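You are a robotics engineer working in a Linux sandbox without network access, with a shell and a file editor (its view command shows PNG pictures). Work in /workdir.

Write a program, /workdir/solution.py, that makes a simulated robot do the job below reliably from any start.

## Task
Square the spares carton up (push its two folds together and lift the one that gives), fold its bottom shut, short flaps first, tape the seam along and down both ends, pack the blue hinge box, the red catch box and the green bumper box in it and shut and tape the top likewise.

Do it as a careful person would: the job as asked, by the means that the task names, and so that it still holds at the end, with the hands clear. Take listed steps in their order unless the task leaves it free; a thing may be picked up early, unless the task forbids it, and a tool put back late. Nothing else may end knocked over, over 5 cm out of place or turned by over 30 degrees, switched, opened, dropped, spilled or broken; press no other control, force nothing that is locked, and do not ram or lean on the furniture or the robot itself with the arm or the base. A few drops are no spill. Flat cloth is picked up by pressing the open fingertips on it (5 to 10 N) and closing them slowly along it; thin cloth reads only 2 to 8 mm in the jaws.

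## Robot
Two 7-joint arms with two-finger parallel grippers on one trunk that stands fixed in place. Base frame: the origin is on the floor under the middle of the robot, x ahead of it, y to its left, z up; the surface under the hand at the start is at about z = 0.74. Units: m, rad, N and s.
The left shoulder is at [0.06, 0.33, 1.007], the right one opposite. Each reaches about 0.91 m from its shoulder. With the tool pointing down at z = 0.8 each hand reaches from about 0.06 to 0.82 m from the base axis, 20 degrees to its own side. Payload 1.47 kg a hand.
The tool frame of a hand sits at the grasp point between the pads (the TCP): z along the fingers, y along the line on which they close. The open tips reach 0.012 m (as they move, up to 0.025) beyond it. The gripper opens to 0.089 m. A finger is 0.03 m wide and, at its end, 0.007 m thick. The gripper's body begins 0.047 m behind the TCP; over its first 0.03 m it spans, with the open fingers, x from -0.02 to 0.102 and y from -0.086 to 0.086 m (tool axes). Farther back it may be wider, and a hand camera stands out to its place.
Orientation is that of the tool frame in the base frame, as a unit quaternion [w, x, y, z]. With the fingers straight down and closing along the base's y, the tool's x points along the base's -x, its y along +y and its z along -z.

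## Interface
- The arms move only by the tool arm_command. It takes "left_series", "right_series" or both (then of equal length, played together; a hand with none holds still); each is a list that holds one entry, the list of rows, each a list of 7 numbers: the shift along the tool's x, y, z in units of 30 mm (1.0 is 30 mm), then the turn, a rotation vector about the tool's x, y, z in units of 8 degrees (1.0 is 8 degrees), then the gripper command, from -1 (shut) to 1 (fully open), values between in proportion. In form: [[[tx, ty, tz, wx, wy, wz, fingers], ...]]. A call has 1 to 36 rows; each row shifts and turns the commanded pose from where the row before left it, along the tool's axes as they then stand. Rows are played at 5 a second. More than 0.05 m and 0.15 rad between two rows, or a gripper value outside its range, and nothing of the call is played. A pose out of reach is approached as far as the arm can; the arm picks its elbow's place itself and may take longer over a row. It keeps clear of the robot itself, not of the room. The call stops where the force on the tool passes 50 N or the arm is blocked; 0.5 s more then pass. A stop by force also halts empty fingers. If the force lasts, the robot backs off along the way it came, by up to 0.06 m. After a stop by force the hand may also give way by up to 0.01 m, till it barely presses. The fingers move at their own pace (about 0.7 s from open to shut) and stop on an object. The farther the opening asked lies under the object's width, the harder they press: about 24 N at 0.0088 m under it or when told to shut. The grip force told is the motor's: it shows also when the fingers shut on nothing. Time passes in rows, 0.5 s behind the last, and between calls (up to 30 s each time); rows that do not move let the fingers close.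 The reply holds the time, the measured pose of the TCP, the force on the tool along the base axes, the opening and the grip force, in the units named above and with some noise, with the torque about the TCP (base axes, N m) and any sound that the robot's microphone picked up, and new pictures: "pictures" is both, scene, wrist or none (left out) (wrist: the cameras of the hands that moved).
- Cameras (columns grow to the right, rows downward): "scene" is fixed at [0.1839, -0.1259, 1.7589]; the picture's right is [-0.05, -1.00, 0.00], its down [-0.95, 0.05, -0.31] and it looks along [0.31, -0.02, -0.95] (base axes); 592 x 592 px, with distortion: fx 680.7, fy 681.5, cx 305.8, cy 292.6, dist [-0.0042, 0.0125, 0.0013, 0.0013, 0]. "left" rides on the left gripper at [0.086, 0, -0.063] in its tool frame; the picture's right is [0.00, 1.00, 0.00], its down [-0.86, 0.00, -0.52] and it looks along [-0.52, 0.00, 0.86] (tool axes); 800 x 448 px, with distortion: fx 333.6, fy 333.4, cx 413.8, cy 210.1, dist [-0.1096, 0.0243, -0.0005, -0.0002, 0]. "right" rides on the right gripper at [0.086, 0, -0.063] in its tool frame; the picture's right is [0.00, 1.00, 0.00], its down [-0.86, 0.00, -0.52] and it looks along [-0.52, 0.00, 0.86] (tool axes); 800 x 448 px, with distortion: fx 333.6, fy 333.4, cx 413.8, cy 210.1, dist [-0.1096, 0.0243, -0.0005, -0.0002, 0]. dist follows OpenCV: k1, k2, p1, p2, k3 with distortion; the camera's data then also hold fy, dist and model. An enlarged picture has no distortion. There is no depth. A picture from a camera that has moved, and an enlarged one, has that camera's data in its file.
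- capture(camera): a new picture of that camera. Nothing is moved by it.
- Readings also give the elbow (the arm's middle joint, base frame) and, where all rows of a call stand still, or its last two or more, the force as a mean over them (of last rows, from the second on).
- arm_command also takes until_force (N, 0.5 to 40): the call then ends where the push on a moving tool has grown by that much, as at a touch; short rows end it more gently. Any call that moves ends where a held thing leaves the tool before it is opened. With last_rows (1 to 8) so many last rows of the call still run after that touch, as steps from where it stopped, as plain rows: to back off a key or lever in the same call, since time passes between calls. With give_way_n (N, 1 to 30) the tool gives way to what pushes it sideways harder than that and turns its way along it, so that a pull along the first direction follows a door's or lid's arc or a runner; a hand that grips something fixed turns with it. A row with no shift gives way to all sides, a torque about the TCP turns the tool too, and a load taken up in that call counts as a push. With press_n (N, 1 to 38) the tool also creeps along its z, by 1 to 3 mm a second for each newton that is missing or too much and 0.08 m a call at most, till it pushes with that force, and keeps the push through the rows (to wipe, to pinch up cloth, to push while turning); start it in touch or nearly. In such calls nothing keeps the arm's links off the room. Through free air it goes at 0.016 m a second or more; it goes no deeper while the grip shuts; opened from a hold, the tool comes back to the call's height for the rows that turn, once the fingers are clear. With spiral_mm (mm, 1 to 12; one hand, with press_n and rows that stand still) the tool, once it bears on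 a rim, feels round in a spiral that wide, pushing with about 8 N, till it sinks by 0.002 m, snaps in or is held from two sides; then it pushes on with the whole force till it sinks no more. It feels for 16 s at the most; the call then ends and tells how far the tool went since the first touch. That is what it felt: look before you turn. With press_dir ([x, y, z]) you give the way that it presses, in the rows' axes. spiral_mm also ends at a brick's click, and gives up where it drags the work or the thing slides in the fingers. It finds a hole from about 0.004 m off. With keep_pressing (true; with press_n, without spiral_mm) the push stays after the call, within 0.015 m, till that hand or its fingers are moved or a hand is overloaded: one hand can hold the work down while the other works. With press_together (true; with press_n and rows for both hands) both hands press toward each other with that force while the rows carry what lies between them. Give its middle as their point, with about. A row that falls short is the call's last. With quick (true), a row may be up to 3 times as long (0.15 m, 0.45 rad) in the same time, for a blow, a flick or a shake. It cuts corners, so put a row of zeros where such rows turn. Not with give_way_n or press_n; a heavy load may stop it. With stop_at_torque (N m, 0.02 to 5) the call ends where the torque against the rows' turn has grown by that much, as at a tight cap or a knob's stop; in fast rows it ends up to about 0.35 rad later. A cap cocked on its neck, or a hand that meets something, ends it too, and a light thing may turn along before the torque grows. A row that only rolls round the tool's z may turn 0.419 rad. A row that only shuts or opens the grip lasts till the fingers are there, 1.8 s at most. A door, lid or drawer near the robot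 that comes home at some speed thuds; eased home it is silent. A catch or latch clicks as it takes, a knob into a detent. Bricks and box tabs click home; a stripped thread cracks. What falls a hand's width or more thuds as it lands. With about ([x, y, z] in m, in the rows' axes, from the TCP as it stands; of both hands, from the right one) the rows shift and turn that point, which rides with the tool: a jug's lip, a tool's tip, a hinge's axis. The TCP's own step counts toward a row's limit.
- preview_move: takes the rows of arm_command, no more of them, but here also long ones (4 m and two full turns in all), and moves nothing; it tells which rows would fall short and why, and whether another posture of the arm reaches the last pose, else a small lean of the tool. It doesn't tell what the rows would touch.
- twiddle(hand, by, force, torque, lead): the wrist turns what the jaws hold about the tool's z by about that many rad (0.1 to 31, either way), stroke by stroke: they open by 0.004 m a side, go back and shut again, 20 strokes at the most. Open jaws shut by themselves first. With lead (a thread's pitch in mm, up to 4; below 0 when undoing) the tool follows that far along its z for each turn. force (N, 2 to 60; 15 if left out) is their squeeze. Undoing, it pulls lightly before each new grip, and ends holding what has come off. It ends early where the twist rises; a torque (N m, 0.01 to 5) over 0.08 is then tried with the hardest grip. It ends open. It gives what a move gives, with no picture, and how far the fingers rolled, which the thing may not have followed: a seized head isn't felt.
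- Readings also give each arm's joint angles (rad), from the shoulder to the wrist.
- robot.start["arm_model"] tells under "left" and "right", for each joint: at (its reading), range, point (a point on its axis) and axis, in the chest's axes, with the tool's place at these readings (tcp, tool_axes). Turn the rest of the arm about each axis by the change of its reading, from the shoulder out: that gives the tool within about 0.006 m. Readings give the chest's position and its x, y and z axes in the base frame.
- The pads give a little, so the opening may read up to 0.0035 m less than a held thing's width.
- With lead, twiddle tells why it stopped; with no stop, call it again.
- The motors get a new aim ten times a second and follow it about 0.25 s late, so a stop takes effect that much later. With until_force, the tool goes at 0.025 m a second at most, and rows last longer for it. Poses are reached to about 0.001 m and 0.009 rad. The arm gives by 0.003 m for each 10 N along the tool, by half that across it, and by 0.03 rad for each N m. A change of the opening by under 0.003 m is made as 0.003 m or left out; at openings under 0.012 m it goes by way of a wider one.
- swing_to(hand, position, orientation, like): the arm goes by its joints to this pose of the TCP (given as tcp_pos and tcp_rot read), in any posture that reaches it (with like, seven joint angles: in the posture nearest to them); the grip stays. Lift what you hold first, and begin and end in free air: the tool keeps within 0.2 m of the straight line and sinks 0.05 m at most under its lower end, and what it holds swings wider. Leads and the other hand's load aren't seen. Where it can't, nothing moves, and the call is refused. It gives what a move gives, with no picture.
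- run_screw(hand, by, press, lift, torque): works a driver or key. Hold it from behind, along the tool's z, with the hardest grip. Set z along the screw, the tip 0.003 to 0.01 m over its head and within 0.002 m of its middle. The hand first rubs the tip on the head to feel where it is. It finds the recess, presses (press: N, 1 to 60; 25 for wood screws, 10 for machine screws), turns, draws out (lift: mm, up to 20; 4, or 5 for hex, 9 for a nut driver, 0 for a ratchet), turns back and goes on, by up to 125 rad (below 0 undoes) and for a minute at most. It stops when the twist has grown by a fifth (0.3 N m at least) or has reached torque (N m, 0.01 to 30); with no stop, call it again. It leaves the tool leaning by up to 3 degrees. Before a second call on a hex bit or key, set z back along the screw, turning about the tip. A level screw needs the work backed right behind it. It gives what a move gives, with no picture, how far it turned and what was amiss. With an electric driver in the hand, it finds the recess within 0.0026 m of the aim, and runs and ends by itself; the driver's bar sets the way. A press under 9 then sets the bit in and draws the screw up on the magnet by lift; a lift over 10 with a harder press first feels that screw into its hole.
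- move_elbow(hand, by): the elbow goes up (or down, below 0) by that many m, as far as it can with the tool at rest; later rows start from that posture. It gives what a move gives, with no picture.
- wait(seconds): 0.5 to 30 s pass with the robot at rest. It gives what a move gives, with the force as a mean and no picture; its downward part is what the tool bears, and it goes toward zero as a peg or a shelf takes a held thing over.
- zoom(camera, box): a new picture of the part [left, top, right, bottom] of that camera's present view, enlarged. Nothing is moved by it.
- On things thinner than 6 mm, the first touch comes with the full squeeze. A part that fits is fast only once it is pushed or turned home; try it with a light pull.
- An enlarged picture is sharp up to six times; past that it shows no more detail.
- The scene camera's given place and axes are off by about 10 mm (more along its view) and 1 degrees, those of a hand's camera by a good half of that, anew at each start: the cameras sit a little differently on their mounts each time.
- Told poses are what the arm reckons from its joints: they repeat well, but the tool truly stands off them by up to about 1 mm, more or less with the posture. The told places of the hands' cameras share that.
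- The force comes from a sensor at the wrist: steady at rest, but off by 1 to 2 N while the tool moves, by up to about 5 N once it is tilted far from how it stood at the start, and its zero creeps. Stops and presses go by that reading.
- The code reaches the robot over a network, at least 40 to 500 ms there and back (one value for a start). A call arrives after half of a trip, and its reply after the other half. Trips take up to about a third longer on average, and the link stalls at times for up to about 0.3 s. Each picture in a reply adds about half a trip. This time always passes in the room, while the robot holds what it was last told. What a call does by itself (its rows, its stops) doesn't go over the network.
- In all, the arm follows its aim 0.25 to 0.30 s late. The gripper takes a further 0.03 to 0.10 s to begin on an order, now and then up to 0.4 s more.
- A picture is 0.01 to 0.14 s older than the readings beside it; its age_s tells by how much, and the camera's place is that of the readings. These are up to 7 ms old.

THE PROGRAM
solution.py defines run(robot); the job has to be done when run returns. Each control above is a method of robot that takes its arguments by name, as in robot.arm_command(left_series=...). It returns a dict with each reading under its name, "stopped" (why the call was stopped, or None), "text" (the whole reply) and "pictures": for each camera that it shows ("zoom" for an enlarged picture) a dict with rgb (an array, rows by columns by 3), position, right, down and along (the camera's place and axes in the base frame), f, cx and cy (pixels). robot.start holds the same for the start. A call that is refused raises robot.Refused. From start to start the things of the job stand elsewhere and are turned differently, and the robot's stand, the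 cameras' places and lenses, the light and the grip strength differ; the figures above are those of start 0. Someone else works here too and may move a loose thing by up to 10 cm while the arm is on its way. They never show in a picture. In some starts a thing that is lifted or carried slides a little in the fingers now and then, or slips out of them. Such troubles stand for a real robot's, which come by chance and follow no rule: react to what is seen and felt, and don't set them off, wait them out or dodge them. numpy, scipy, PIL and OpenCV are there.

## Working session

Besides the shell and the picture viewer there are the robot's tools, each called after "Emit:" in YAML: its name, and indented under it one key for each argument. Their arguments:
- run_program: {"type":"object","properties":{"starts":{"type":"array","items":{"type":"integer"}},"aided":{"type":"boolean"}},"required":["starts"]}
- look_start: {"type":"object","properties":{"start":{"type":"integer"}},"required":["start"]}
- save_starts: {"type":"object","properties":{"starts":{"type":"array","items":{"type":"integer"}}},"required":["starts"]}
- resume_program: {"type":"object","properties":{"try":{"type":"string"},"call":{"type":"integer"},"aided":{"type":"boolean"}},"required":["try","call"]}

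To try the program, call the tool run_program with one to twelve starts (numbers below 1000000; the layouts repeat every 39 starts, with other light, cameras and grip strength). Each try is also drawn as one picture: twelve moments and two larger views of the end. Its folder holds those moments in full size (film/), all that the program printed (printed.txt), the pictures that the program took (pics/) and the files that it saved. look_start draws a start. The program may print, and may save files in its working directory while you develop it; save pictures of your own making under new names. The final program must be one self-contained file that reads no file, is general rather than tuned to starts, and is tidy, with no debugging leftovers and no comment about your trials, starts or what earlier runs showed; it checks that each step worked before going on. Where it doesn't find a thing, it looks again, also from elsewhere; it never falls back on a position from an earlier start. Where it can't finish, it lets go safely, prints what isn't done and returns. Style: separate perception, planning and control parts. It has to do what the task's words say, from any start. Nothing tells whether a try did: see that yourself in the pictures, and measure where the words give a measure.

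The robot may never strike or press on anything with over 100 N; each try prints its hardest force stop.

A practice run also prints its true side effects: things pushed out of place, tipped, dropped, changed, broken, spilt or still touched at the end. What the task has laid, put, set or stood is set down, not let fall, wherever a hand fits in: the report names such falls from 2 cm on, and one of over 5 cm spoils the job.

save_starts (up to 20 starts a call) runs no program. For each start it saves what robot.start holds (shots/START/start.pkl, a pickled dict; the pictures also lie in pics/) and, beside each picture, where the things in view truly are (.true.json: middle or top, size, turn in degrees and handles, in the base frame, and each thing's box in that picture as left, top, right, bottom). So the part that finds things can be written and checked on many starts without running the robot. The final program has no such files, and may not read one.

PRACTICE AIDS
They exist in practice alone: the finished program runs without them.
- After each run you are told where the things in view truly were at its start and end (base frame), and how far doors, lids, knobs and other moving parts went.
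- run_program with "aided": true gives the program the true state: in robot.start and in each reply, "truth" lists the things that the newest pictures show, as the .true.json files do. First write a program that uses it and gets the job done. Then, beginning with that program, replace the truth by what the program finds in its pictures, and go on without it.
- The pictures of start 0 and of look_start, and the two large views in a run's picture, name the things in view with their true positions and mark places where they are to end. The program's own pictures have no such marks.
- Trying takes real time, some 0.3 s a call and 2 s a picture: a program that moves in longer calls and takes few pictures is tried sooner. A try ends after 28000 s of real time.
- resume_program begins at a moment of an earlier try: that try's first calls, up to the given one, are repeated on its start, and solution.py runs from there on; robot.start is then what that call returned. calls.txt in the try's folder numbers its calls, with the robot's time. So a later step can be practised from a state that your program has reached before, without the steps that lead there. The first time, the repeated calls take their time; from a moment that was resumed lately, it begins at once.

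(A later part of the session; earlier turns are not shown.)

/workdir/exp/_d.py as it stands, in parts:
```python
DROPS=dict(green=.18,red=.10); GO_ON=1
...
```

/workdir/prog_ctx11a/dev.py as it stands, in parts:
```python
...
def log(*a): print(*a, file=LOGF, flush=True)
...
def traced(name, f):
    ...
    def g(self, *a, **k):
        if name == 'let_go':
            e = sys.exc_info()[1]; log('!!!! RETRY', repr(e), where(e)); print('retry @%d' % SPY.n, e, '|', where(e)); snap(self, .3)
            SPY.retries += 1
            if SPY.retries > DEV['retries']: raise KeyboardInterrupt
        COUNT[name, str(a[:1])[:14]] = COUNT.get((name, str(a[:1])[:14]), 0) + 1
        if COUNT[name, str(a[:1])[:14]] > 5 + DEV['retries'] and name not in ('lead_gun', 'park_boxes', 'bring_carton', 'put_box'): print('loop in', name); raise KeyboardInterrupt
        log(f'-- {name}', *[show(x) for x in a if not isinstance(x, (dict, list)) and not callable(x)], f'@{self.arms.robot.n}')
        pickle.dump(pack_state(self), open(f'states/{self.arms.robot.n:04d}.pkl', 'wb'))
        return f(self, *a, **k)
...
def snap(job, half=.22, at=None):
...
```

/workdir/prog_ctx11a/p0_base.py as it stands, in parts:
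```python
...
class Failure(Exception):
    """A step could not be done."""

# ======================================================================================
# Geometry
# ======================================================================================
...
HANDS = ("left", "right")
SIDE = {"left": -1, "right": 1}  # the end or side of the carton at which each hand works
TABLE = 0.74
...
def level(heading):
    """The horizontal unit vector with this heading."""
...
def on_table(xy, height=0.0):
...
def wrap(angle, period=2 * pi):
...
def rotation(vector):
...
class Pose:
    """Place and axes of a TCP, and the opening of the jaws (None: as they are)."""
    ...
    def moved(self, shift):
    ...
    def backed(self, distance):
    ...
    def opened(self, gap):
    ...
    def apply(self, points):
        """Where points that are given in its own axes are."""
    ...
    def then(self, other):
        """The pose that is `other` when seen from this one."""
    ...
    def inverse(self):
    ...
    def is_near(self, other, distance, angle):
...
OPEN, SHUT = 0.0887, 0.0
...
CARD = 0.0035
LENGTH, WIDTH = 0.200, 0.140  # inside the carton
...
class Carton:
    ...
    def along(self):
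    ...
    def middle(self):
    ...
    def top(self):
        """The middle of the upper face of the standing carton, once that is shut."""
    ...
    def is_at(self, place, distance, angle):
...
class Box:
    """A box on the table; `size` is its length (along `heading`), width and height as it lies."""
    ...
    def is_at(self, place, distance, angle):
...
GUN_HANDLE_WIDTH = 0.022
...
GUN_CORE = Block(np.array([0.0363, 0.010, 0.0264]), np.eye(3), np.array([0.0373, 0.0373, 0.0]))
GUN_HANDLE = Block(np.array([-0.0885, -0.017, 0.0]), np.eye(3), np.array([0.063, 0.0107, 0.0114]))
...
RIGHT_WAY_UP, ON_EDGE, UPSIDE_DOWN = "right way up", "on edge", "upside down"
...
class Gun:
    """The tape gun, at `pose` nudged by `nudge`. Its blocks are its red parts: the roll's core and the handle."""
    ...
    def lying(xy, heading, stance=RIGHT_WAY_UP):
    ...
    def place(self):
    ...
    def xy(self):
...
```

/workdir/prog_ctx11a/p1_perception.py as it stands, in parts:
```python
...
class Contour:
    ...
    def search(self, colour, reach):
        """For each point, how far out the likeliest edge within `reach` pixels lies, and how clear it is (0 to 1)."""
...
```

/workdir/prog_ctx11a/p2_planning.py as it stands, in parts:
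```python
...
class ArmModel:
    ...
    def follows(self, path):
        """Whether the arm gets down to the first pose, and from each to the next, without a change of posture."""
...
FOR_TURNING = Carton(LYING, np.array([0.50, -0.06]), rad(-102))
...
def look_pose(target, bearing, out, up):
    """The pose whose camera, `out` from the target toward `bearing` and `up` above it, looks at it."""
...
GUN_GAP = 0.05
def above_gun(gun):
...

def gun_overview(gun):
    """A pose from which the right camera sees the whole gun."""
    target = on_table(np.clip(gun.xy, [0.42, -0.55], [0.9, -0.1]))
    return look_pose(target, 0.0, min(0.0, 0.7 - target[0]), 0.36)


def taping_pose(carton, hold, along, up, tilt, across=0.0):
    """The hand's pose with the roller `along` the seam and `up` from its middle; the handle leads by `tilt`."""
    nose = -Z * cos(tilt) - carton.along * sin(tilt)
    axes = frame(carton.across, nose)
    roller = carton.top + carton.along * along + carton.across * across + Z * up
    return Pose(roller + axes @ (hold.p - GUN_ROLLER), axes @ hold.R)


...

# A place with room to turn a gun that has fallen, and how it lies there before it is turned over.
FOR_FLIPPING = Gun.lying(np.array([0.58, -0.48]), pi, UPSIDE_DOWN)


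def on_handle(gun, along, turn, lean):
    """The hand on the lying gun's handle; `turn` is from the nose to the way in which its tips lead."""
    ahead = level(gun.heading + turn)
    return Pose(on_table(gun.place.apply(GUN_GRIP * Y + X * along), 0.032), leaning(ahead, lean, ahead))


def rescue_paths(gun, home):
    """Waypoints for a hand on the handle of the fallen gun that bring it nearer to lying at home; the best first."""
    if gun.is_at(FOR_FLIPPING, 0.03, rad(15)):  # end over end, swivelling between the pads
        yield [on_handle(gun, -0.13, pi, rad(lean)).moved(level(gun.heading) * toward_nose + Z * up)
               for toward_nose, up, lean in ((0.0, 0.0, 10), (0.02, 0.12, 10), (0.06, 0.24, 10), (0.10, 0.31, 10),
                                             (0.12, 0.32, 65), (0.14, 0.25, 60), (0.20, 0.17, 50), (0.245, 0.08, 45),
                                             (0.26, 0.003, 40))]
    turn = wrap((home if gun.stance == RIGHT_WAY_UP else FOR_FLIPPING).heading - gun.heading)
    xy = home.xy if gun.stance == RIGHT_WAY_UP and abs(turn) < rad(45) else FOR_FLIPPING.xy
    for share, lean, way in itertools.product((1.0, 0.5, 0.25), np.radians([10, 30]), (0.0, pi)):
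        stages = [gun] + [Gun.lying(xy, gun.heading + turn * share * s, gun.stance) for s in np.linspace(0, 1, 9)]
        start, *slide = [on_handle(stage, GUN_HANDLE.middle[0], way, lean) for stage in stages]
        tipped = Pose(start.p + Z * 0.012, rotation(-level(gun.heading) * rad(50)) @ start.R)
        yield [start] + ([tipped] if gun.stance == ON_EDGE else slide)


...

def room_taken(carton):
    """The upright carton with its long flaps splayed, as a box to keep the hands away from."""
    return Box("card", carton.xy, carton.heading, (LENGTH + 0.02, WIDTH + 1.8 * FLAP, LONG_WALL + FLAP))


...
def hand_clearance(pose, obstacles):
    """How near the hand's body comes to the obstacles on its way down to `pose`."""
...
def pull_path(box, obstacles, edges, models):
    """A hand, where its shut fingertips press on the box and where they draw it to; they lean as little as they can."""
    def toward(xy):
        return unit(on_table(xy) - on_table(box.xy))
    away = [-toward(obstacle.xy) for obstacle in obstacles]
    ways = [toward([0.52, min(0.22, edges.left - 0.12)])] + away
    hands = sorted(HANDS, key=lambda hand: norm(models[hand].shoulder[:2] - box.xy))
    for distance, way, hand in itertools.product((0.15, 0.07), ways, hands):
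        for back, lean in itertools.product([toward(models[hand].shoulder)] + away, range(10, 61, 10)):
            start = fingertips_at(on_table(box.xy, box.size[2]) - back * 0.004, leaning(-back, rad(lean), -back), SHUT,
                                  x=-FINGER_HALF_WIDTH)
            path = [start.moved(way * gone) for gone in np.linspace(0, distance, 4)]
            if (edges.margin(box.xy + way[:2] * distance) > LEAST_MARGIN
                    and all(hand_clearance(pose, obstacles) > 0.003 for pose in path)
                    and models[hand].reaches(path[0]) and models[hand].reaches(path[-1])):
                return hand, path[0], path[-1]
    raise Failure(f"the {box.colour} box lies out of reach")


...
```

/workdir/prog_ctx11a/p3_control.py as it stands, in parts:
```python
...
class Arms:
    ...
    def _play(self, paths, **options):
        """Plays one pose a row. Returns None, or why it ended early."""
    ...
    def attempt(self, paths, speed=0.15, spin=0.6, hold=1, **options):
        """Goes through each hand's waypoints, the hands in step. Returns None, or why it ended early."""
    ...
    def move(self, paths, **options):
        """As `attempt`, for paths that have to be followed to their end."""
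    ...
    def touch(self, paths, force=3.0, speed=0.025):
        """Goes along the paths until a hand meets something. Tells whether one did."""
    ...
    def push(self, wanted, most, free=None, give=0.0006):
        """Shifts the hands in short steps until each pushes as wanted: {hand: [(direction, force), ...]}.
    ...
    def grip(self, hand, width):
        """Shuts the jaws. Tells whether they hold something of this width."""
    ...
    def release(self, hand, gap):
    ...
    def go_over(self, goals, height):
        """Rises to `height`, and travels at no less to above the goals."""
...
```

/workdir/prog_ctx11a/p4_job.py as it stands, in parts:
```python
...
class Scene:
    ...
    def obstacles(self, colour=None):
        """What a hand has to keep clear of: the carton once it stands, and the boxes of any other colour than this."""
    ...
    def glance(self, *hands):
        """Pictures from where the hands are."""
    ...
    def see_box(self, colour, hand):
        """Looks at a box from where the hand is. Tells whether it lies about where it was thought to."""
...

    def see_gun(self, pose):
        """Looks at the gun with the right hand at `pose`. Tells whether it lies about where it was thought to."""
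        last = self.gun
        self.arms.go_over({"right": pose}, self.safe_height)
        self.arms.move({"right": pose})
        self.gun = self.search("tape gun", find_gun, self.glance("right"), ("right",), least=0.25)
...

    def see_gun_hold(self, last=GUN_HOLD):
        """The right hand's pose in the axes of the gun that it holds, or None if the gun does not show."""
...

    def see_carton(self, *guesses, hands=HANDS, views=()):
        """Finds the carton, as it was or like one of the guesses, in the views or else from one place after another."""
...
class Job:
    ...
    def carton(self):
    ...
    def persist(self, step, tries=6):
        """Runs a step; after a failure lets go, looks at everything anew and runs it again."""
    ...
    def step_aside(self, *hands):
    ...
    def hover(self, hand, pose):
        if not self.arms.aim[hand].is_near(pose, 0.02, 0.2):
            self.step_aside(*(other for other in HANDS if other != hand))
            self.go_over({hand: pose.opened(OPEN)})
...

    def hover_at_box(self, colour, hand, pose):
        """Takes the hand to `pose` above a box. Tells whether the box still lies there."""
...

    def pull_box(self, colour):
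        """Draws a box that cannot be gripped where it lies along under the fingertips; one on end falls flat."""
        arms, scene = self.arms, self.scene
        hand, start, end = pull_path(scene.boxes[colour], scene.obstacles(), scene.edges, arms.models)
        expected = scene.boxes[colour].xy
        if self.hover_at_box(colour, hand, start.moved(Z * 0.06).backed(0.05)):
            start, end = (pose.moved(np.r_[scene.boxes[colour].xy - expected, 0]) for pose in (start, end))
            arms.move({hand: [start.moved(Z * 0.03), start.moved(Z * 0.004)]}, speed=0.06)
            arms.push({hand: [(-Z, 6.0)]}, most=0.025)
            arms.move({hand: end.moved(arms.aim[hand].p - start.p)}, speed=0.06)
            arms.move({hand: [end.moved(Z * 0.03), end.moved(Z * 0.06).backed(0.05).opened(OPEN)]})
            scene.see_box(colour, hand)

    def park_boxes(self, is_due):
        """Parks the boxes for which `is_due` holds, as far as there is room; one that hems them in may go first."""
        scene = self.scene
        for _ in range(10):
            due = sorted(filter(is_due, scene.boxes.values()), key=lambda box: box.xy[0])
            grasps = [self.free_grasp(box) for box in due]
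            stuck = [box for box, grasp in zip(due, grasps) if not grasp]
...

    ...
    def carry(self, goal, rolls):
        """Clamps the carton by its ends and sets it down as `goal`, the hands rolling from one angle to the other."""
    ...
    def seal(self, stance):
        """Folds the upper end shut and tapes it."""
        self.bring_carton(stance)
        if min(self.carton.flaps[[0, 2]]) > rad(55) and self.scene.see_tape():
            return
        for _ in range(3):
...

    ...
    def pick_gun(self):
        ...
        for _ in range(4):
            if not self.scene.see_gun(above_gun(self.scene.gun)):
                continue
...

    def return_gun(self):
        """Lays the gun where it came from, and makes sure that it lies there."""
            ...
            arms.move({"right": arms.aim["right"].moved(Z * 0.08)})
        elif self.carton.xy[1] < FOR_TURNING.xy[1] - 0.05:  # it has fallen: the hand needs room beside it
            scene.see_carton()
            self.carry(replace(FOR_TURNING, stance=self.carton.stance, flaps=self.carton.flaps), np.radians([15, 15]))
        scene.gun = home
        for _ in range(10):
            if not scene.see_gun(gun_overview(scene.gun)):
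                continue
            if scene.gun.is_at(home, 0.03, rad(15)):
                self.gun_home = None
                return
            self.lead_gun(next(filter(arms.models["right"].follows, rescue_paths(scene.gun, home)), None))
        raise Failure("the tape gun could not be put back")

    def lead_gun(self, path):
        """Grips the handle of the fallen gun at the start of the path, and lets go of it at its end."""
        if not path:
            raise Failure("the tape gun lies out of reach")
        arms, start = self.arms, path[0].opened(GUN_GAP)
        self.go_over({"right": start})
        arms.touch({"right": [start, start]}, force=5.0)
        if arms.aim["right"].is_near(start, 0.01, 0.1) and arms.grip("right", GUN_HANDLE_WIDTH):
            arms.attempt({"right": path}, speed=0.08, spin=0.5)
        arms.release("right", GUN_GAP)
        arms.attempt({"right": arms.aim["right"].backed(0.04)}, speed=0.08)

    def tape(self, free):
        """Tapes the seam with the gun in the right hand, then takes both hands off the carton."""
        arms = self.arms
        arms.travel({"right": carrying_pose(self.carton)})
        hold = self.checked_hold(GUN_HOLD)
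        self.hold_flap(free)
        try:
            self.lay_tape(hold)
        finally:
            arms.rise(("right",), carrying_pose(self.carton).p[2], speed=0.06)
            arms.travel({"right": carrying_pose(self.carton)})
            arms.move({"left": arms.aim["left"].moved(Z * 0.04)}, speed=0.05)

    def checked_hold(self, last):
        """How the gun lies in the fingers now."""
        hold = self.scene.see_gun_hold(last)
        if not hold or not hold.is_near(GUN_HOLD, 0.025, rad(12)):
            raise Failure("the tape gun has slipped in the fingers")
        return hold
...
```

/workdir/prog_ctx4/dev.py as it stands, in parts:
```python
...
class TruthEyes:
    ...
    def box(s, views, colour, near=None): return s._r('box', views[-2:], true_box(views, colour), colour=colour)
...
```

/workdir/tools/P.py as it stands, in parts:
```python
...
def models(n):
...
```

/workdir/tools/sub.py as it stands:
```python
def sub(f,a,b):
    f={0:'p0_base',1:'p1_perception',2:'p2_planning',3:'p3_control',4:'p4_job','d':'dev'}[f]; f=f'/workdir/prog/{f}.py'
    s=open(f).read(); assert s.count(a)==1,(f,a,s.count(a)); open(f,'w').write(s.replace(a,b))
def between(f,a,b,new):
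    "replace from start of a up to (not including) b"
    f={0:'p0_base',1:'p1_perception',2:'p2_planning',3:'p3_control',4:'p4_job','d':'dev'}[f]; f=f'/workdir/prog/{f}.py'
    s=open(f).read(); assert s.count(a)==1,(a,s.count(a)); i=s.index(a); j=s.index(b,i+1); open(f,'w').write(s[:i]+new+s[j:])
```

```bash
cd /workdir; python3 - <<'E'
exec(open('/workdir/tools/sub.py').read())
between(2,'def gun_overview(gun):','def taping_pose(','''def gun_overview(gun):
    """The hand on the gun's side, and a pose from which its camera sees the whole gun."""
    target = on_table(np.clip(gun.xy, [0.42, -0.55], [0.9, 0.3]))
    return "left" if target[1] > -0.05 else "right", look_pose(target, 0.0, min(0.0, 0.7 - target[0]), 0.36)


''')
between(2,'# A place with room to turn a gun that has fallen','def on_handle(','''# A place with room to turn a gun that has fallen, and how it lies there before it is turned over.
FOR_FLIPPING = Gun.lying(np.array([0.58, -0.48]), pi, UPSIDE_DOWN)
# The way from the left past the carton, which has room for a gun that lies along it.
LANE = np.array([(0.58, 0.12), (0.65, 0.04), (0.65, -0.42)])
BEYOND_CARTON = -0.24


''')
between(2,'def rescue_paths(gun, home):','''# ======================================================================================
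# Planning: the boxes''','''def slides(gun, places, heading):
    """Ways for a hand on the handle to slide the gun through places and turn it toward `heading`, or to tip it flat."""
    turn = wrap(heading - gun.heading)
    for share, lean, way in itertools.product((1.0, 0.5, 0.25), np.radians([10, 30]), (0.0, pi)):
        stages = [gun] + [Gun.lying(xy, gun.heading, gun.stance) for xy in places]
        stages += [Gun.lying(places[-1], gun.heading + turn * share * s / 8, gun.stance) for s in range(1, 9)]
        start, *slide = [on_handle(stage, GUN_HANDLE.middle[0], way, lean) for stage in stages]
        tipped = Pose(start.p + Z * 0.012, rotation(-level(gun.heading) * rad(50)) @ start.R)
        yield [start] + ([tipped] if gun.stance == ON_EDGE else slide)


def rescue_paths(gun, home):
    """Waypoints for a hand on the handle of the fallen gun that bring it nearer to lying at home; the best first."""
    if gun.is_at(FOR_FLIPPING, 0.03, rad(15)):  # end over end, swivelling between the pads
        yield [on_handle(gun, -0.13, pi, rad(lean)).moved(level(gun.heading) * toward_nose + Z * up)
               for toward_nose, up, lean in ((0.0, 0.0, 10), (0.02, 0.12, 10), (0.06, 0.24, 10), (0.10, 0.31, 10),
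                                             (0.12, 0.32, 65), (0.14, 0.25, 60), (0.20, 0.17, 50), (0.245, 0.08, 45),
                                             (0.26, 0.003, 40))]
    if gun.xy[1] > BEYOND_CARTON:
        heading = math.copysign(pi / 2, gun.heading)
        yield from slides(gun, LANE[1:] if gun.is_at(Gun.lying(LANE[0], heading, gun.stance), 0.04, rad(12))
                          else LANE[:1], heading)
    elif gun.stance == RIGHT_WAY_UP:
        yield from slides(gun, [(home if abs(wrap(home.heading - gun.heading)) < rad(45) else FOR_FLIPPING).xy],
                          home.heading)
    else:
        yield from slides(gun, [FOR_FLIPPING.xy], FOR_FLIPPING.heading)


def roll_of(gun):
    """The lying gun's roll of tape, as a box to draw along."""
    return Box("red", gun.place.apply(GUN_CORE.middle)[:2], gun.heading, (0.1, 0.1, 2 * (gun.place.p[2] - TABLE)))


''')
sub(2,'''    raise Failure(f"the {box.colour} box lies out of reach")''','''    raise Failure(f"something {box.colour} lies out of reach")''')
between(4,'    def see_gun(self, pose):','    def see_gun_hold(','''    def see_gun(self, hand, pose):
        """Looks at the gun with the hand at `pose`. Tells whether it lies about where it was thought to."""
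        last = self.gun
        self.arms.go_over({hand: pose}, self.safe_height)
        self.arms.move({hand: pose})
        self.gun = self.search("tape gun", find_gun, self.glance(hand), (hand,), least=0.25)
        return self.gun.is_at(last, 0.02, rad(10))

''')
sub(4,'self.scene.see_gun(above_gun(self.scene.gun))','self.scene.see_gun("right", above_gun(self.scene.gun))')
between(4,'    def pull_box(self, colour):','    def park_boxes(','''    def pull_box(self, colour):
        """Draws a box that cannot be gripped where it lies along; one on end falls flat."""
        scene = self.scene
        hand, start, end = pull_path(scene.boxes[colour], scene.obstacles(), scene.edges, self.arms.models)
        expected = scene.boxes[colour].xy
        if self.hover_at_box(colour, hand, start.moved(Z * 0.06).backed(0.05)):
            self.pull(hand, *(pose.moved(np.r_[scene.boxes[colour].xy - expected, 0]) for pose in (start, end)))
            scene.see_box(colour, hand)

    def pull(self, hand, start, end):
        """Presses the shut fingertips on what is at `start` and draws it along to `end`."""
        arms = self.arms
        self.hover(hand, start.moved(Z * 0.06).backed(0.05))
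        arms.move({hand: [start.moved(Z * 0.03), start.moved(Z * 0.004)]}, speed=0.06)
        arms.push({hand: [(-Z, 6.0)]}, most=0.025)
        arms.move({hand: end.moved(arms.aim[hand].p - start.p)}, speed=0.06)
        arms.move({hand: [end.moved(Z * 0.03), end.moved(Z * 0.06).backed(0.05).opened(OPEN)]})

''')
between(4,'''        elif self.carton.xy[1] < FOR_TURNING.xy[1] - 0.05:''','    def tape(self, free):','''            scene.gun = home
        else:
            scene.see_carton()
            scene.gun = scene.search("tape gun", find_gun, least=0.25)
        for _ in range(16):
            hand, pose = gun_overview(scene.gun)
            if not scene.gun.is_at(home, 0.1, pi):
                self.step_aside(OTHER[hand])
            if scene.see_gun(hand, pose):
                if scene.gun.is_at(home, 0.03, rad(15)):
                    self.gun_home = None
                    return
                self.lead_gun_home()
        raise Failure("the tape gun could not be put back")

    def lead_gun_home(self):
        """Takes one step toward that with a gun that has fallen."""
        arms, scene, gun = self.arms, self.scene, self.scene.gun
        hands = HANDS if gun.xy[1] > BEYOND_CARTON else ("right",)
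        if hands != HANDS and self.carton.xy[1] < FOR_TURNING.xy[1] - 0.05:  # the hand needs room beside the gun
            scene.see_carton()
            self.carry(replace(FOR_TURNING, stance=self.carton.stance, flaps=self.carton.flaps), np.radians([15, 15]))
            return
        for path, hand in ((path, hand) for path in rescue_paths(gun, self.gun_home) for hand in hands):
            if hand_clearance(path[0], [body_of(self.carton)]) > 0 and arms.models[hand].follows(path):
                self.lead_gun(hand, path)
                return
        self.pull(*pull_path(roll_of(gun), [body_of(self.carton)], scene.edges, arms.models))

    def lead_gun(self, hand, path):
        """Grips the handle of the fallen gun at the start of the path, and lets go of it at its end."""
        arms, start = self.arms, path[0].opened(GUN_GAP)
        self.step_aside(OTHER[hand])
        self.go_over({hand: start})
        arms.move({hand: start.moved(Z * 0.12)})
        arms.touch({hand: [start, start]}, force=5.0)
        if arms.aim[hand].is_near(start, 0.01, 0.1) and arms.grip(hand, GUN_HANDLE_WIDTH):
            arms.attempt({hand: path}, speed=0.08, spin=0.5)
            self.scene.gun = replace(self.scene.gun, pose=arms.aim[hand].then(start.inverse()).then(self.scene.gun.pose))
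        arms.release(hand, GUN_GAP)
        arms.attempt({hand: arms.aim[hand].backed(0.04)}, speed=0.08)

''')
sub(4,'''        """Folds the upper end shut and tapes it."""
''','''        """Folds the upper end shut and tapes it."""
        if self.gun_home:
            self.return_gun()
''')
sub(4,'self.step_aside(*(other for other in HANDS if other != hand))','self.step_aside(OTHER[hand])')
sub(0,'''SIDE = {"left": -1''','''OTHER = {"left": "right", "right": "left"}
SIDE = {"left": -1''')
sub(2,'''def room_taken(carton):''','''def body_of(carton):
    """The standing carton without its flaps, as a box to keep the hands away from."""
    return Box("card", carton.xy, carton.heading, (LENGTH + 2 * CARD, WIDTH + 2 * CARD, carton.top[2] - TABLE))


def room_taken(carton):''')
sub('d',"('lead_gun', 'park_boxes',","('lead_gun', 'lead_gun_home', 'return_gun', 'pull', 'carry', 'park_boxes',")
E
sed -n '/^class Carton/,/^def flap_of/p' prog/p0_base.py; grep -n -B1 -A40 "^-- lay_tape" runs/079_start120/log.txt | head -50 | cut -c1-150
```

```text
class Carton:
    """The carton. `xy` is its axis when it stands, and the middle of its lowest wall when it lies.

    `corner` is the angle at its folds (near 0: flat). `flaps` holds the angles (0: open, pi/2: shut)
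    of the four flaps at its upper end, or the end left of `heading` when it lies, then of the other four.
    """
    stance: str
    xy: np.ndarray
    heading: float
    corner: float = pi / 2
    flaps: np.ndarray = field(default_factory=lambda: np.zeros(8))

    @property
    def along(self):
        return level(self.heading)

    @property
    def across(self):
        return level(self.heading + pi / 2)

    @property
    def middle(self):
        if self.stance == LYING:
            slant = self.along * cos(self.corner) + Z * sin(self.corner)
            return on_table(self.xy, CARD) + slant * WIDTH / 2
        return on_table(self.xy, LONG_WALL / 2 + (FLAP if self.stance == BOTTOM_UP else CARD / 2))

    @property
    def top(self):
        """The middle of the upper face of the standing carton, once that is shut."""
        return self.middle + Z * (LONG_WALL + CARD) / 2

    def parameters(self):
        return np.r_[self.xy, self.heading, self.corner, self.flaps]

    def with_parameters(self, v):
        return replace(self, xy=v[:2], heading=v[2], corner=v[3], flaps=v[4:])

    def with_flap(self, i, angle):
        return replace(self, flaps=np.where(np.arange(8) == i, angle, self.flaps))

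    def is_at(self, place, distance, angle):
        return (self.stance == place.stance and norm(self.xy - place.xy) < distance
                and abs(wrap(self.heading - place.heading)) < angle)

    def walls(self):
        """The four walls, with axes that run round the carton, outward and toward its upper end."""
        along = self.along
        inward, axis = (Z, self.across) if self.stance == LYING else (self.across, Z)
        slant = along * cos(self.corner) + inward * sin(self.corner)
        end = along * sin(self.corner) - inward * cos(self.corner)
        return [Block(self.middle + offset + outward * CARD / 2, np.column_stack([run, outward, axis]),
                      np.array([length, CARD, height]) / 2)
                for offset, run, outward, length, height in ((-slant * WIDTH / 2, along, -inward, LENGTH, LONG_WALL),
                                                             (along * LENGTH / 2, slant, end, WIDTH, SHORT_WALL),
                                                             (slant * WIDTH / 2, along, inward, LENGTH, LONG_WALL),
                                                             (-along * LENGTH / 2, slant, -end, WIDTH, SHORT_WALL))]

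    def blocks(self):
        walls = self.walls()
        return walls + [flap_of(wall, angle, end) for end, angles in ((1, self.flaps[:4]), (-1, self.flaps[4:]))
                        for wall, angle in zip(walls, angles)]


def flap_of(wall, angle, end=1):
168-[147] 374s x2 |l F(-0.3,1.1,19.3) e(1,5,13) r(1.3,-0.0,0.3) |r F(-0.6,0.5,-4.3) g22.1/20
169:-- lay_tape pose (-0.0581,-0.0170,0.0027) z(0.747,0.000,-0.665) @147
170-[148] 377s x10 |l F(-0.2,1.1,19.2) |r F(0.3,1.0,-4.3) g22.1/19
171--- checked_hold pose (-0.0581,-0.0170,0.0027) z(0.747,0.000,-0.665) @148
172-  >> find_gun_hold[1] pose (-0.0580,-0.0170,0.0031) z(0.746,0.000,-0.666) s=0.90 0.3s
173-[150] 380s x10 |l F(-0.3,0.8,19.4) |r F(-0.7,0.6,-4.2) g22.1/20
174-[151] 381s x2 |l F(-0.3,1.1,19.0) |r F(-1.3,0.3,-4.7) g22.1/20
175-[152] 382s x2 |l F(-0.3,0.5,19.3) |r F(-3.1,0.9,-3.9) e(-2,0,2) r(-0.3,0.8,-0.3) g22.1/20
176-[153] 383s x2 |l F(-0.0,0.7,19.4) |r F(-4.8,0.6,-4.7) e(-3,1,2) r(-0.4,1.3,-0.4) g22.1/20 !! heard: rip
177-[154] 384s x2 |l F(-0.1,0.7,19.3) |r F(-5.7,0.8,-4.7) e(-3,0,3) r(-0.2,1.8,-0.4) g22.4/20
178-[155] 387s x9 |l F(-0.1,0.5,19.5) |r F(-5.1,1.0,-3.3) e(-3,0,3) r(-0.3,1.4,-0.1) g22.4/20 !! heard: rip
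179-[156] 389s x10 |l F(-0.4,0.5,19.6) |r F(-0.3,0.5,-4.0) g22.1/20
180--- checked_hold pose (-0.0580,-0.0170,0.0031) z(0.746,0.000,-0.666) @156
181-  >> find_gun_hold[1] pose (-0.0580,-0.0170,0.0018) z(0.754,0.000,-0.657) s=0.91 0.2s
182-[158] 392s x8 |l F(-0.2,0.8,19.2) |r F(-0.2,-0.1,0.1) e(-0,0,2) g22.1/20 !! heard: rip
183-[159] 393s x2 |l F(-0.3,1.1,19.1) |r F(0.7,0.0,5.9) e(-1,1,5) g22.1/20
184-[160] 399s x24 |l F(-0.1,0.8,19.5) |r F(-0.9,-0.1,1.5) e(-0,-0,2) r(-0.2,1.0,-0.2) g22.1/20 !! heard: rip, rip, rip
185-[161] 400s x2 |l F(-0.2,1.1,19.2) |r F(0.6,-0.5,4.0) e(-0,-0,3) r(-0.2,1.0,-0.2) g22.1/20
186-[162] 403s x14 |l F(0.2,1.5,18.8) |r F(0.5,-0.1,1.3) e(-1,-0,1) r(-0.3,0.9,-0.1) g22.1/20 !! heard: rip, rip
187-[163] 406s x11 |l F(-0.2,0.7,19.3) |r F(0.5,0.3,1.5) r(-0.1,1.0,-0.1) g22.1/20 !! heard: rip, rip
188-[164] 407s x3 |l F(-0.1,0.5,19.7) |r F(0.0,-0.2,-4.2) g22.1/20
189--- checked_hold pose (-0.0580,-0.0170,0.0018) z(0.754,0.000,-0.657) @164
190-  >> find_gun_hold[1] pose (-0.0617,-0.0170,0.0019) z(0.769,-0.000,-0.639) s=0.89 0.2s
191-[166] 410s x7 |l F(-0.2,0.6,19.5) |r F(-0.2,0.4,-3.5) e(-1,-2,0) g22.1/20
192-[167] 411s x2 |l F(-0.1,0.5,19.6) |r F(-0.2,0.1,-4.1) e(-0,-2,-0) g22.1/20
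193-[168] 412s x2 |l F(-0.3,0.5,19.5) |r F(1.0,0.1,-3.8) g22.1/20
194-[169] 413s x2 |l F(-0.2,1.0,19.3) |r F(4.2,0.2,-3.2) e(1,-1,1) r(-0.4,-0.8,-0.2) g22.1/20 !! heard: rip
195-[170] 414s x2 |l F(-0.5,0.6,19.5) |r F(4.7,0.0,-3.9) e(2,-1,0) r(-0.4,-1.1,-0.2) g22.4/20
196-[171] 415s x2 |l F(-0.4,0.8,19.4) |r F(6.2,-0.4,-3.1) e(2,-1,1) r(-0.5,-1.2,-0.2) g22.4/20
197-[172] 417s x7 |l F(-0.4,1.1,19.3) |r F(6.0,-0.7,-3.2) e(1,-0,1) r(-0.5,-1.3,-0.3) g22.4/19 !! heard: rip
198-[173] 421s x13 |l F(0.2,1.1,18.9) |r F(-0.4,0.4,-3.6) e(-1,-2,1) g22.1/20
199-[174] 422s x2 |l F(-0.1,0.4,19.4) |r F(-0.4,0.5,-3.8) e(-1,-1,1) g22.1/20
200-[175] 423s x2 |l F(-0.1,0.5,19.5) |r F(-0.4,0.1,-4.7) e(-1,-1,1) g22.1/20
201-[176] 424s x2 |l F(0.0,0.5,19.3) |r F(-0.3,0.3,-4.5) e(-1,-1,1) g22.1/20
202-[177] 425s x2 |l F(-0.1,0.4,19.5) |r F(0.6,0.5,-3.8) e(-1,-1,2) g22.1/20
203-[178] 426s x2 |l F(-0.1,0.9,19.3) |r F(3.1,0.4,-3.0) e(0,-1,1) r(-0.4,-0.7,-0.4) g22.1/20 !! heard: snap
204-[179] 429s x11 |l F(-0.2,0.2,19.5) |r F(-0.2,0.7,-4.5) e(-1,-0,1) g22.1/20
205-[180] 431s x6 |l F(-0.2,1.0,19.3) |r F(-0.4,0.7,-3.8) g22.1/19
206-[181] 433s x6 |l F(0.4,0.8,0.6)
207--- return_gun @181
208-[182] 435s x4 |r F(-0.5,0.4,-4.4) g22.1/20
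209-  >> find_gun_hold[1] pose (-0.0620,-0.0170,0.0020) z(0.770,0.000,-0.638) s=0.89 0.2s
--
400-[347] 857s x2 |l F(-2.5,-0.5,20.2) e(1,5,13) r(0.9,-0.7,0.2)
401:-- lay_tape pose (-0.0564,-0.0170,0.0042) z(0.747,-0.000,-0.665) @347
402-[348] 860s x10 |l F(-2.5,-0.5,20.3) |r F(-1.2,0.2,-3.8) g22.1/20
403--- checked_hold pose (-0.0564,-0.0170,0.0042) z(0.747,-0.000,-0.665) @348
404-  >> find_gun_hold[1] pose (-0.0562,-0.0170,0.0045) z(0.748,-0.000,-0.664) s=0.92 0.2s
405-[350] 863s x10 |l F(-2.3,-0.1,20.0) |r F(-0.9,0.3,-3.8) g22.1/20
406-[351] 864s x3 |l F(-2.4,-0.5,20.1) |r F(-2.0,0.6,-4.2) g22.1/20
```

```bash
cd /workdir; cat > exp/gdrop.py <<'E'

def experiment(job):
    arms = job.arms; todo = list(DROPS); _move = arms.move; count = [0]
    def move(paths, **k):
        if k.get('spin') == 0.4 and todo:
            count[0] += 1
            if count[0] == todo[0]:
                todo.pop(0); count[0] = 0; _move(paths, **k)
                arms._play({'right': [arms.aim['right'].opened(.028)] * 5 + [arms.aim['right'].opened(SHUT)] * 4})
                log('DROPPED gun'); snap(job, .6); raise Failure('a hand lost what it held')
        return _move(paths, **k)
    arms.move = move
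    job.persist(partial(job.seal, job.carton.stance), 6); job.step_aside(*HANDS); snap(job)
E
cat > tools/gdrop.sh <<'E'
# gdrop.sh TRY:CALL "[go indices]"
cd /workdir; (echo; echo "DROPS=$2"; cat exp/gdrop.py) > exp/_d.py; python3 tools/mk.py -r 8 -s $1 -x exp/_d.py
E
cat > tools/gl.sh <<'E'
d=$(ls -d runs/${1:-}* | tail -1); grep -E "DROPPED|RETRY|FAILED|REFUSED|^-- (lead_gun|pull|carry|fold_|return_gun|lay_tape)|>> find_(gun\[|tape)|leant|blocked|reach" $d/log.txt | sed -E 's/^(-- (lay_tape|carry|pull)).*@/\1 @/; s/ [0-9.]+s$//; s/,0.7690//' | cut -c1-130
E
sh tools/gdrop.sh 079_start120:95 "[1,3]"
```

```text
built 2420
```

Emit:
resume_program:
  try: "079_start120"
  call: 95
  aided: true

```text
start 120: the program ran to its end; ended at 618 s after 152 calls; force stops 6, the hardest at 54 N; side effects: spares carton left top is still touched; spares carton back top is still touched; spares carton right top is still touched; spares carton was dropped, not set down; picture: runs/086_start120/film.png
truly, at the start (base frame, m): spares carton middle [0.593, 0.01, 0.742], turned -78.0 degrees; blue hinge box middle [0.466, 0.181, 0.758], turned 81.0 degrees; spares carton inside top [0.55, 0.001, 0.813], turned -78.0 degrees; red catch box middle [0.74, 0.273, 0.759], turned -170.0 degrees; green bumper box middle [0.799, 0.096, 0.754], turned -101.0 degrees; spares carton back bottom flap middle [0.538, -0.144, 0.751], turned to 0.0 degrees (shut 90.0, open 0.0); spares carton front bottom flap middle [0.509, -0.007, 0.742], turned to 0.0 degrees (shut 90.0, open 0.0); spares carton left bottom flap middle [0.507, 0.023, 0.748], turned to 0.0 degrees (shut 90.0, open 0.0); spares carton back wall middle [0.622, -0.127, 0.751], turned to 178.0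 degrees (shut 90.0, open 0.0); spares carton left wall middle [0.587, 0.04, 0.748], turned to 2.0 degrees (shut 90.0, open 0.0); spares carton back top flap middle [0.707, -0.109, 0.751], turned to 0.0 degrees (shut 90.0, open 0.0); spares carton front top flap middle [0.678, 0.028, 0.742], turned to 0.0 degrees (shut 90.0, open 0.0); spares carton left top flap middle [0.668, 0.057, 0.748], turned to 0.0 degrees (shut 90.0, open 0.0)
truly, at the end (base frame, m): spares carton middle [0.407, -0.136, 0.905], turned -117.0 degrees; blue hinge box middle [0.471, 0.318, 0.758], turned -80.0 degrees; spares carton inside top [0.368, -0.116, 0.977], turned -117.0 degrees; red catch box middle [0.74, 0.273, 0.759], turned -170.0 degrees; green bumper box middle [0.635, 0.32, 0.754], turned -35.0 degrees; spares carton right top flap middle [0.434, -0.259, 0.977], turned to 18.9 degrees (shut 90.0, open 0.0); spares carton left top flap middle [0.513, -0.103, 0.974], turned to 29.3 degrees (shut 90.0, open 0.0); spares carton right wall middle [0.358, -0.232, 0.977], turned to 84.7 degrees (shut 90.0, open 0.0); spares carton back top flap middle [0.479, -0.188, 1.048], turned to -0.9 degrees (shut 90.0, open 0.0); spares carton left wall middle [0.452, -0.052, 0.977], turned to 84.8 degrees (shut 90.0, open 0.0); spares carton front top flap middle [0.483, -0.176, 0.904], turned to 0.0 degrees (shut 90.0, open 0.0); spares carton back wall middle [0.402, -0.148, 1.048], turned to 95.3 degrees (shut 90.0, open 0.0); spares carton right bottom flap middle [0.285, -0.194, 0.978], turned to 1.1 degrees (shut 90.0, open 0.0); spares carton left bottom flap middle [0.378, -0.014, 0.978], turned to -0.1 degrees (shut 90.0, open 0.0); spares carton back bottom flap middle [0.326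, -0.108, 1.049], turned to 0.6 degrees (shut 90.0, open 0.0); spares carton front bottom flap middle [0.33, -0.096, 0.907], turned to 0.9 degrees (shut 90.0, open 0.0)
truly, parts that move: spares carton back bottom flap turns from 90 (shut) to 0 (open) degrees: 0 at the start, 0 to 0.6 on the way, 0.6 at the end; spares carton front bottom flap turns from 90 (shut) to 0 (open) degrees: 0 at the start, 0 to 1.3 on the way, 0.9 at the end; spares carton left bottom flap turns from 90 (shut) to 0 (open) degrees: 0 at the start, -0.1 to 0 on the way, -0.1 at the end; spares carton back wall turns from 90 (shut) to 0 (open) degrees: 178 at the start, 45 to 178 on the way, 95.3 at the end; spares carton left wall turns from 90 (shut) to 0 (open) degrees: 2 at the start, 2 to 135 on the way, 84.8 at the end; spares carton back top flap turns from 90 (shut) to 0 (open) degrees: 0 at the start, -1.1 to 0.4 on the way, -0.9 at the end; spares carton front top flap turns from 90 (shut) to 0 (open) degrees: 0 at the start, -0.8 to 1.2 on the way, 0 at the end; spares carton left top flap turns from 90 (shut) to 0 (open) degrees: 0 at the start, 0 to 36.1 on the way, 29.3 at the end
retry @115 a hand was blocked | seal>fold_short_flaps>move>move
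retry @142 a hand was blocked | seal>fold_short_flaps>move>move
retry @167 a hand was blocked | seal>fold_short_flaps>move>move
retry @192 a hand was blocked | seal>fold_short_flaps>move>move
retry @218 a hand was blocked | seal>fold_short_flaps>move>move
retry @244 a hand was blocked | seal>fold_short_flaps>move>move
FAILED Failure('a hand was blocked') experiment>seal>fold_short_flaps>move>move
```

```bash
cd /workdir; sh tools/gl.sh
```

```text
-- carry @95
-- fold_short_flaps @112
!!!! RETRY Failure('a hand was blocked') seal>fold_short_flaps>move>move
-- carry @123
-- fold_short_flaps @139
!!!! RETRY Failure('a hand was blocked') seal>fold_short_flaps>move>move
-- carry @150
-- fold_short_flaps @164
!!!! RETRY Failure('a hand was blocked') seal>fold_short_flaps>move>move
-- carry @175
-- fold_short_flaps @189
!!!! RETRY Failure('a hand was blocked') seal>fold_short_flaps>move>move
-- carry @200
-- fold_short_flaps @215
!!!! RETRY Failure('a hand was blocked') seal>fold_short_flaps>move>move
-- carry @226
-- fold_short_flaps @241
!!!! RETRY Failure('a hand was blocked') seal>fold_short_flaps>move>move
FAILED Failure('a hand was blocked') in experiment>seal>fold_short_flaps>move>move
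```

```bash
cd /workdir; sed -i 's/partial(job.seal, job.carton.stance)/partial(job.seal, UPRIGHT if job.carton.stance == UPRIGHT else BOTTOM_UP)/' exp/gdrop.py; sh tools/gdrop.sh 079_start120:95 "[1,3]"
```

```text
built 2420
```

Emit:
resume_program:
  try: "079_start120"
  call: 95
  aided: true

```text
start 120: the program ran to its end; ended at 1499 s after 576 calls; force stops 0; side effects: none; picture: runs/087_start120/film.png
truly, at the start (base frame, m): spares carton middle [0.593, 0.01, 0.742], turned -78.0 degrees; blue hinge box middle [0.466, 0.181, 0.758], turned 81.0 degrees; spares carton inside top [0.55, 0.001, 0.813], turned -78.0 degrees; red catch box middle [0.74, 0.273, 0.759], turned -170.0 degrees; green bumper box middle [0.799, 0.096, 0.754], turned -101.0 degrees; spares carton back bottom flap middle [0.538, -0.144, 0.751], turned to 0.0 degrees (shut 90.0, open 0.0); spares carton front bottom flap middle [0.509, -0.007, 0.742], turned to 0.0 degrees (shut 90.0, open 0.0); spares carton left bottom flap middle [0.507, 0.023, 0.748], turned to 0.0 degrees (shut 90.0, open 0.0); spares carton back wall middle [0.622, -0.127, 0.751], turned to 178.0 degrees (shut 90.0, open 0.0); spares carton left wall middle [0.587, 0.04, 0.748], turned to 2.0 degrees (shut 90.0, open 0.0); spares carton back top flap middle [0.707, -0.109, 0.751], turned to 0.0 degrees (shut 90.0, open 0.0); spares carton front top flap middle [0.678, 0.028, 0.742], turned to 0.0 degrees (shut 90.0, open 0.0); spares carton left top flap middle [0.668, 0.057, 0.748], turned to 0.0 degrees (shut 90.0, open 0.0)
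truly, at the end (base frame, m): spares carton middle [0.385, -0.134, 0.861], turned -127.0 degrees; blue hinge box middle [0.463, 0.316, 0.758], turned -83.0 degrees; spares carton inside top [0.442, -0.178, 0.906], turned -127.0 degrees; red catch box middle [0.74, 0.273, 0.759], turned -170.0 degrees; green bumper box middle [0.635, 0.32, 0.754], turned -35.0 degrees; spares carton right bottom flap middle [0.401, -0.234, 0.905], turned to 95.7 degrees (shut 90.0, open 0.0); spares carton right wall middle [0.379, -0.262, 0.861], turned to 87.2 degrees (shut 90.0, open 0.0); spares carton back bottom flap middle [0.473, -0.209, 0.934], turned to 53.1 degrees (shut 90.0, open 0.0); spares carton back wall middle [0.496, -0.226, 0.861], turned to 92.8 degrees (shut 90.0, open 0.0); spares carton front bottom flap middle [0.408, -0.152, 0.934], turned to 53.2 degrees (shut 90.0, open 0.0); spares carton right top flap middle [0.379, -0.261, 0.779], turned to -0.0 degrees (shut 90.0, open 0.0); spares carton left bottom flap middle [0.479, -0.126, 0.908], turned to 89.6 degrees (shut 90.0, open 0.0); spares carton back top flap middle [0.495, -0.226, 0.775], turned to 0.9 degrees (shut 90.0, open 0.0); spares carton left wall middle [0.502, -0.099, 0.861], turned to 87.2 degrees (shut 90.0, open 0.0); spares carton front top flap middle [0.385, -0.135, 0.775], turned to 0.7 degrees (shut 90.0, open 0.0); spares carton left top flap middle [0.502, -0.099, 0.779], turned to -0.8 degrees (shut 90.0, open 0.0)
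truly, parts that move: spares carton back bottom flap turns from 90 (shut) to 0 (open) degrees: 0 at the start, 0 to 90.4 on the way, 53.1 at the end; spares carton front bottom flap turns from 90 (shut) to 0 (open) degrees: 0 at the start, 0 to 90.3 on the way, 53.2 at the end; spares carton left bottom flap turns from 90 (shut) to 0 (open) degrees: 0 at the start, 0 to 139.4 on the way, 89.6 at the end; spares carton back wall turns from 90 (shut) to 0 (open) degrees: 178 at the start, 89.7 to 178 on the way, 92.8 at the end; spares carton left wall turns from 90 (shut) to 0 (open) degrees: 2 at the start, 2 to 90.3 on the way, 87.2 at the end; spares carton back top flap turns from 90 (shut) to 0 (open) degrees: 0 at the start, 0 to 3.7 on the way, 0.9 at the end; spares carton front top flap turns from 90 (shut) to 0 (open) degrees: 0 at the start, -2.3 to 0.7 on the way, 0.7 at the end; spares carton left top flap turns from 90 (shut) to 0 (open) degrees: 0 at the start, -0.8 to 0.5 on the way, -0.8 at the end
retry @155 a hand lost what it held | seal>tape>lay_tape>go>move
retry @450 a hand lost what it held | seal>tape>lay_tape>go>move
retry @505 the tape gun was nowhere to be seen | seal>return_gun>see_gun>search
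retry @547 the tape gun was nowhere to be seen | seal>return_gun>search
retry @591 the tape gun was nowhere to be seen | seal>return_gun>see_gun>search
retry @644 the tape gun was nowhere to be seen | seal>return_gun>see_gun>search
FAILED Failure('the tape gun was nowhere to be seen') experiment>seal>return_gun>see_gun>search
```

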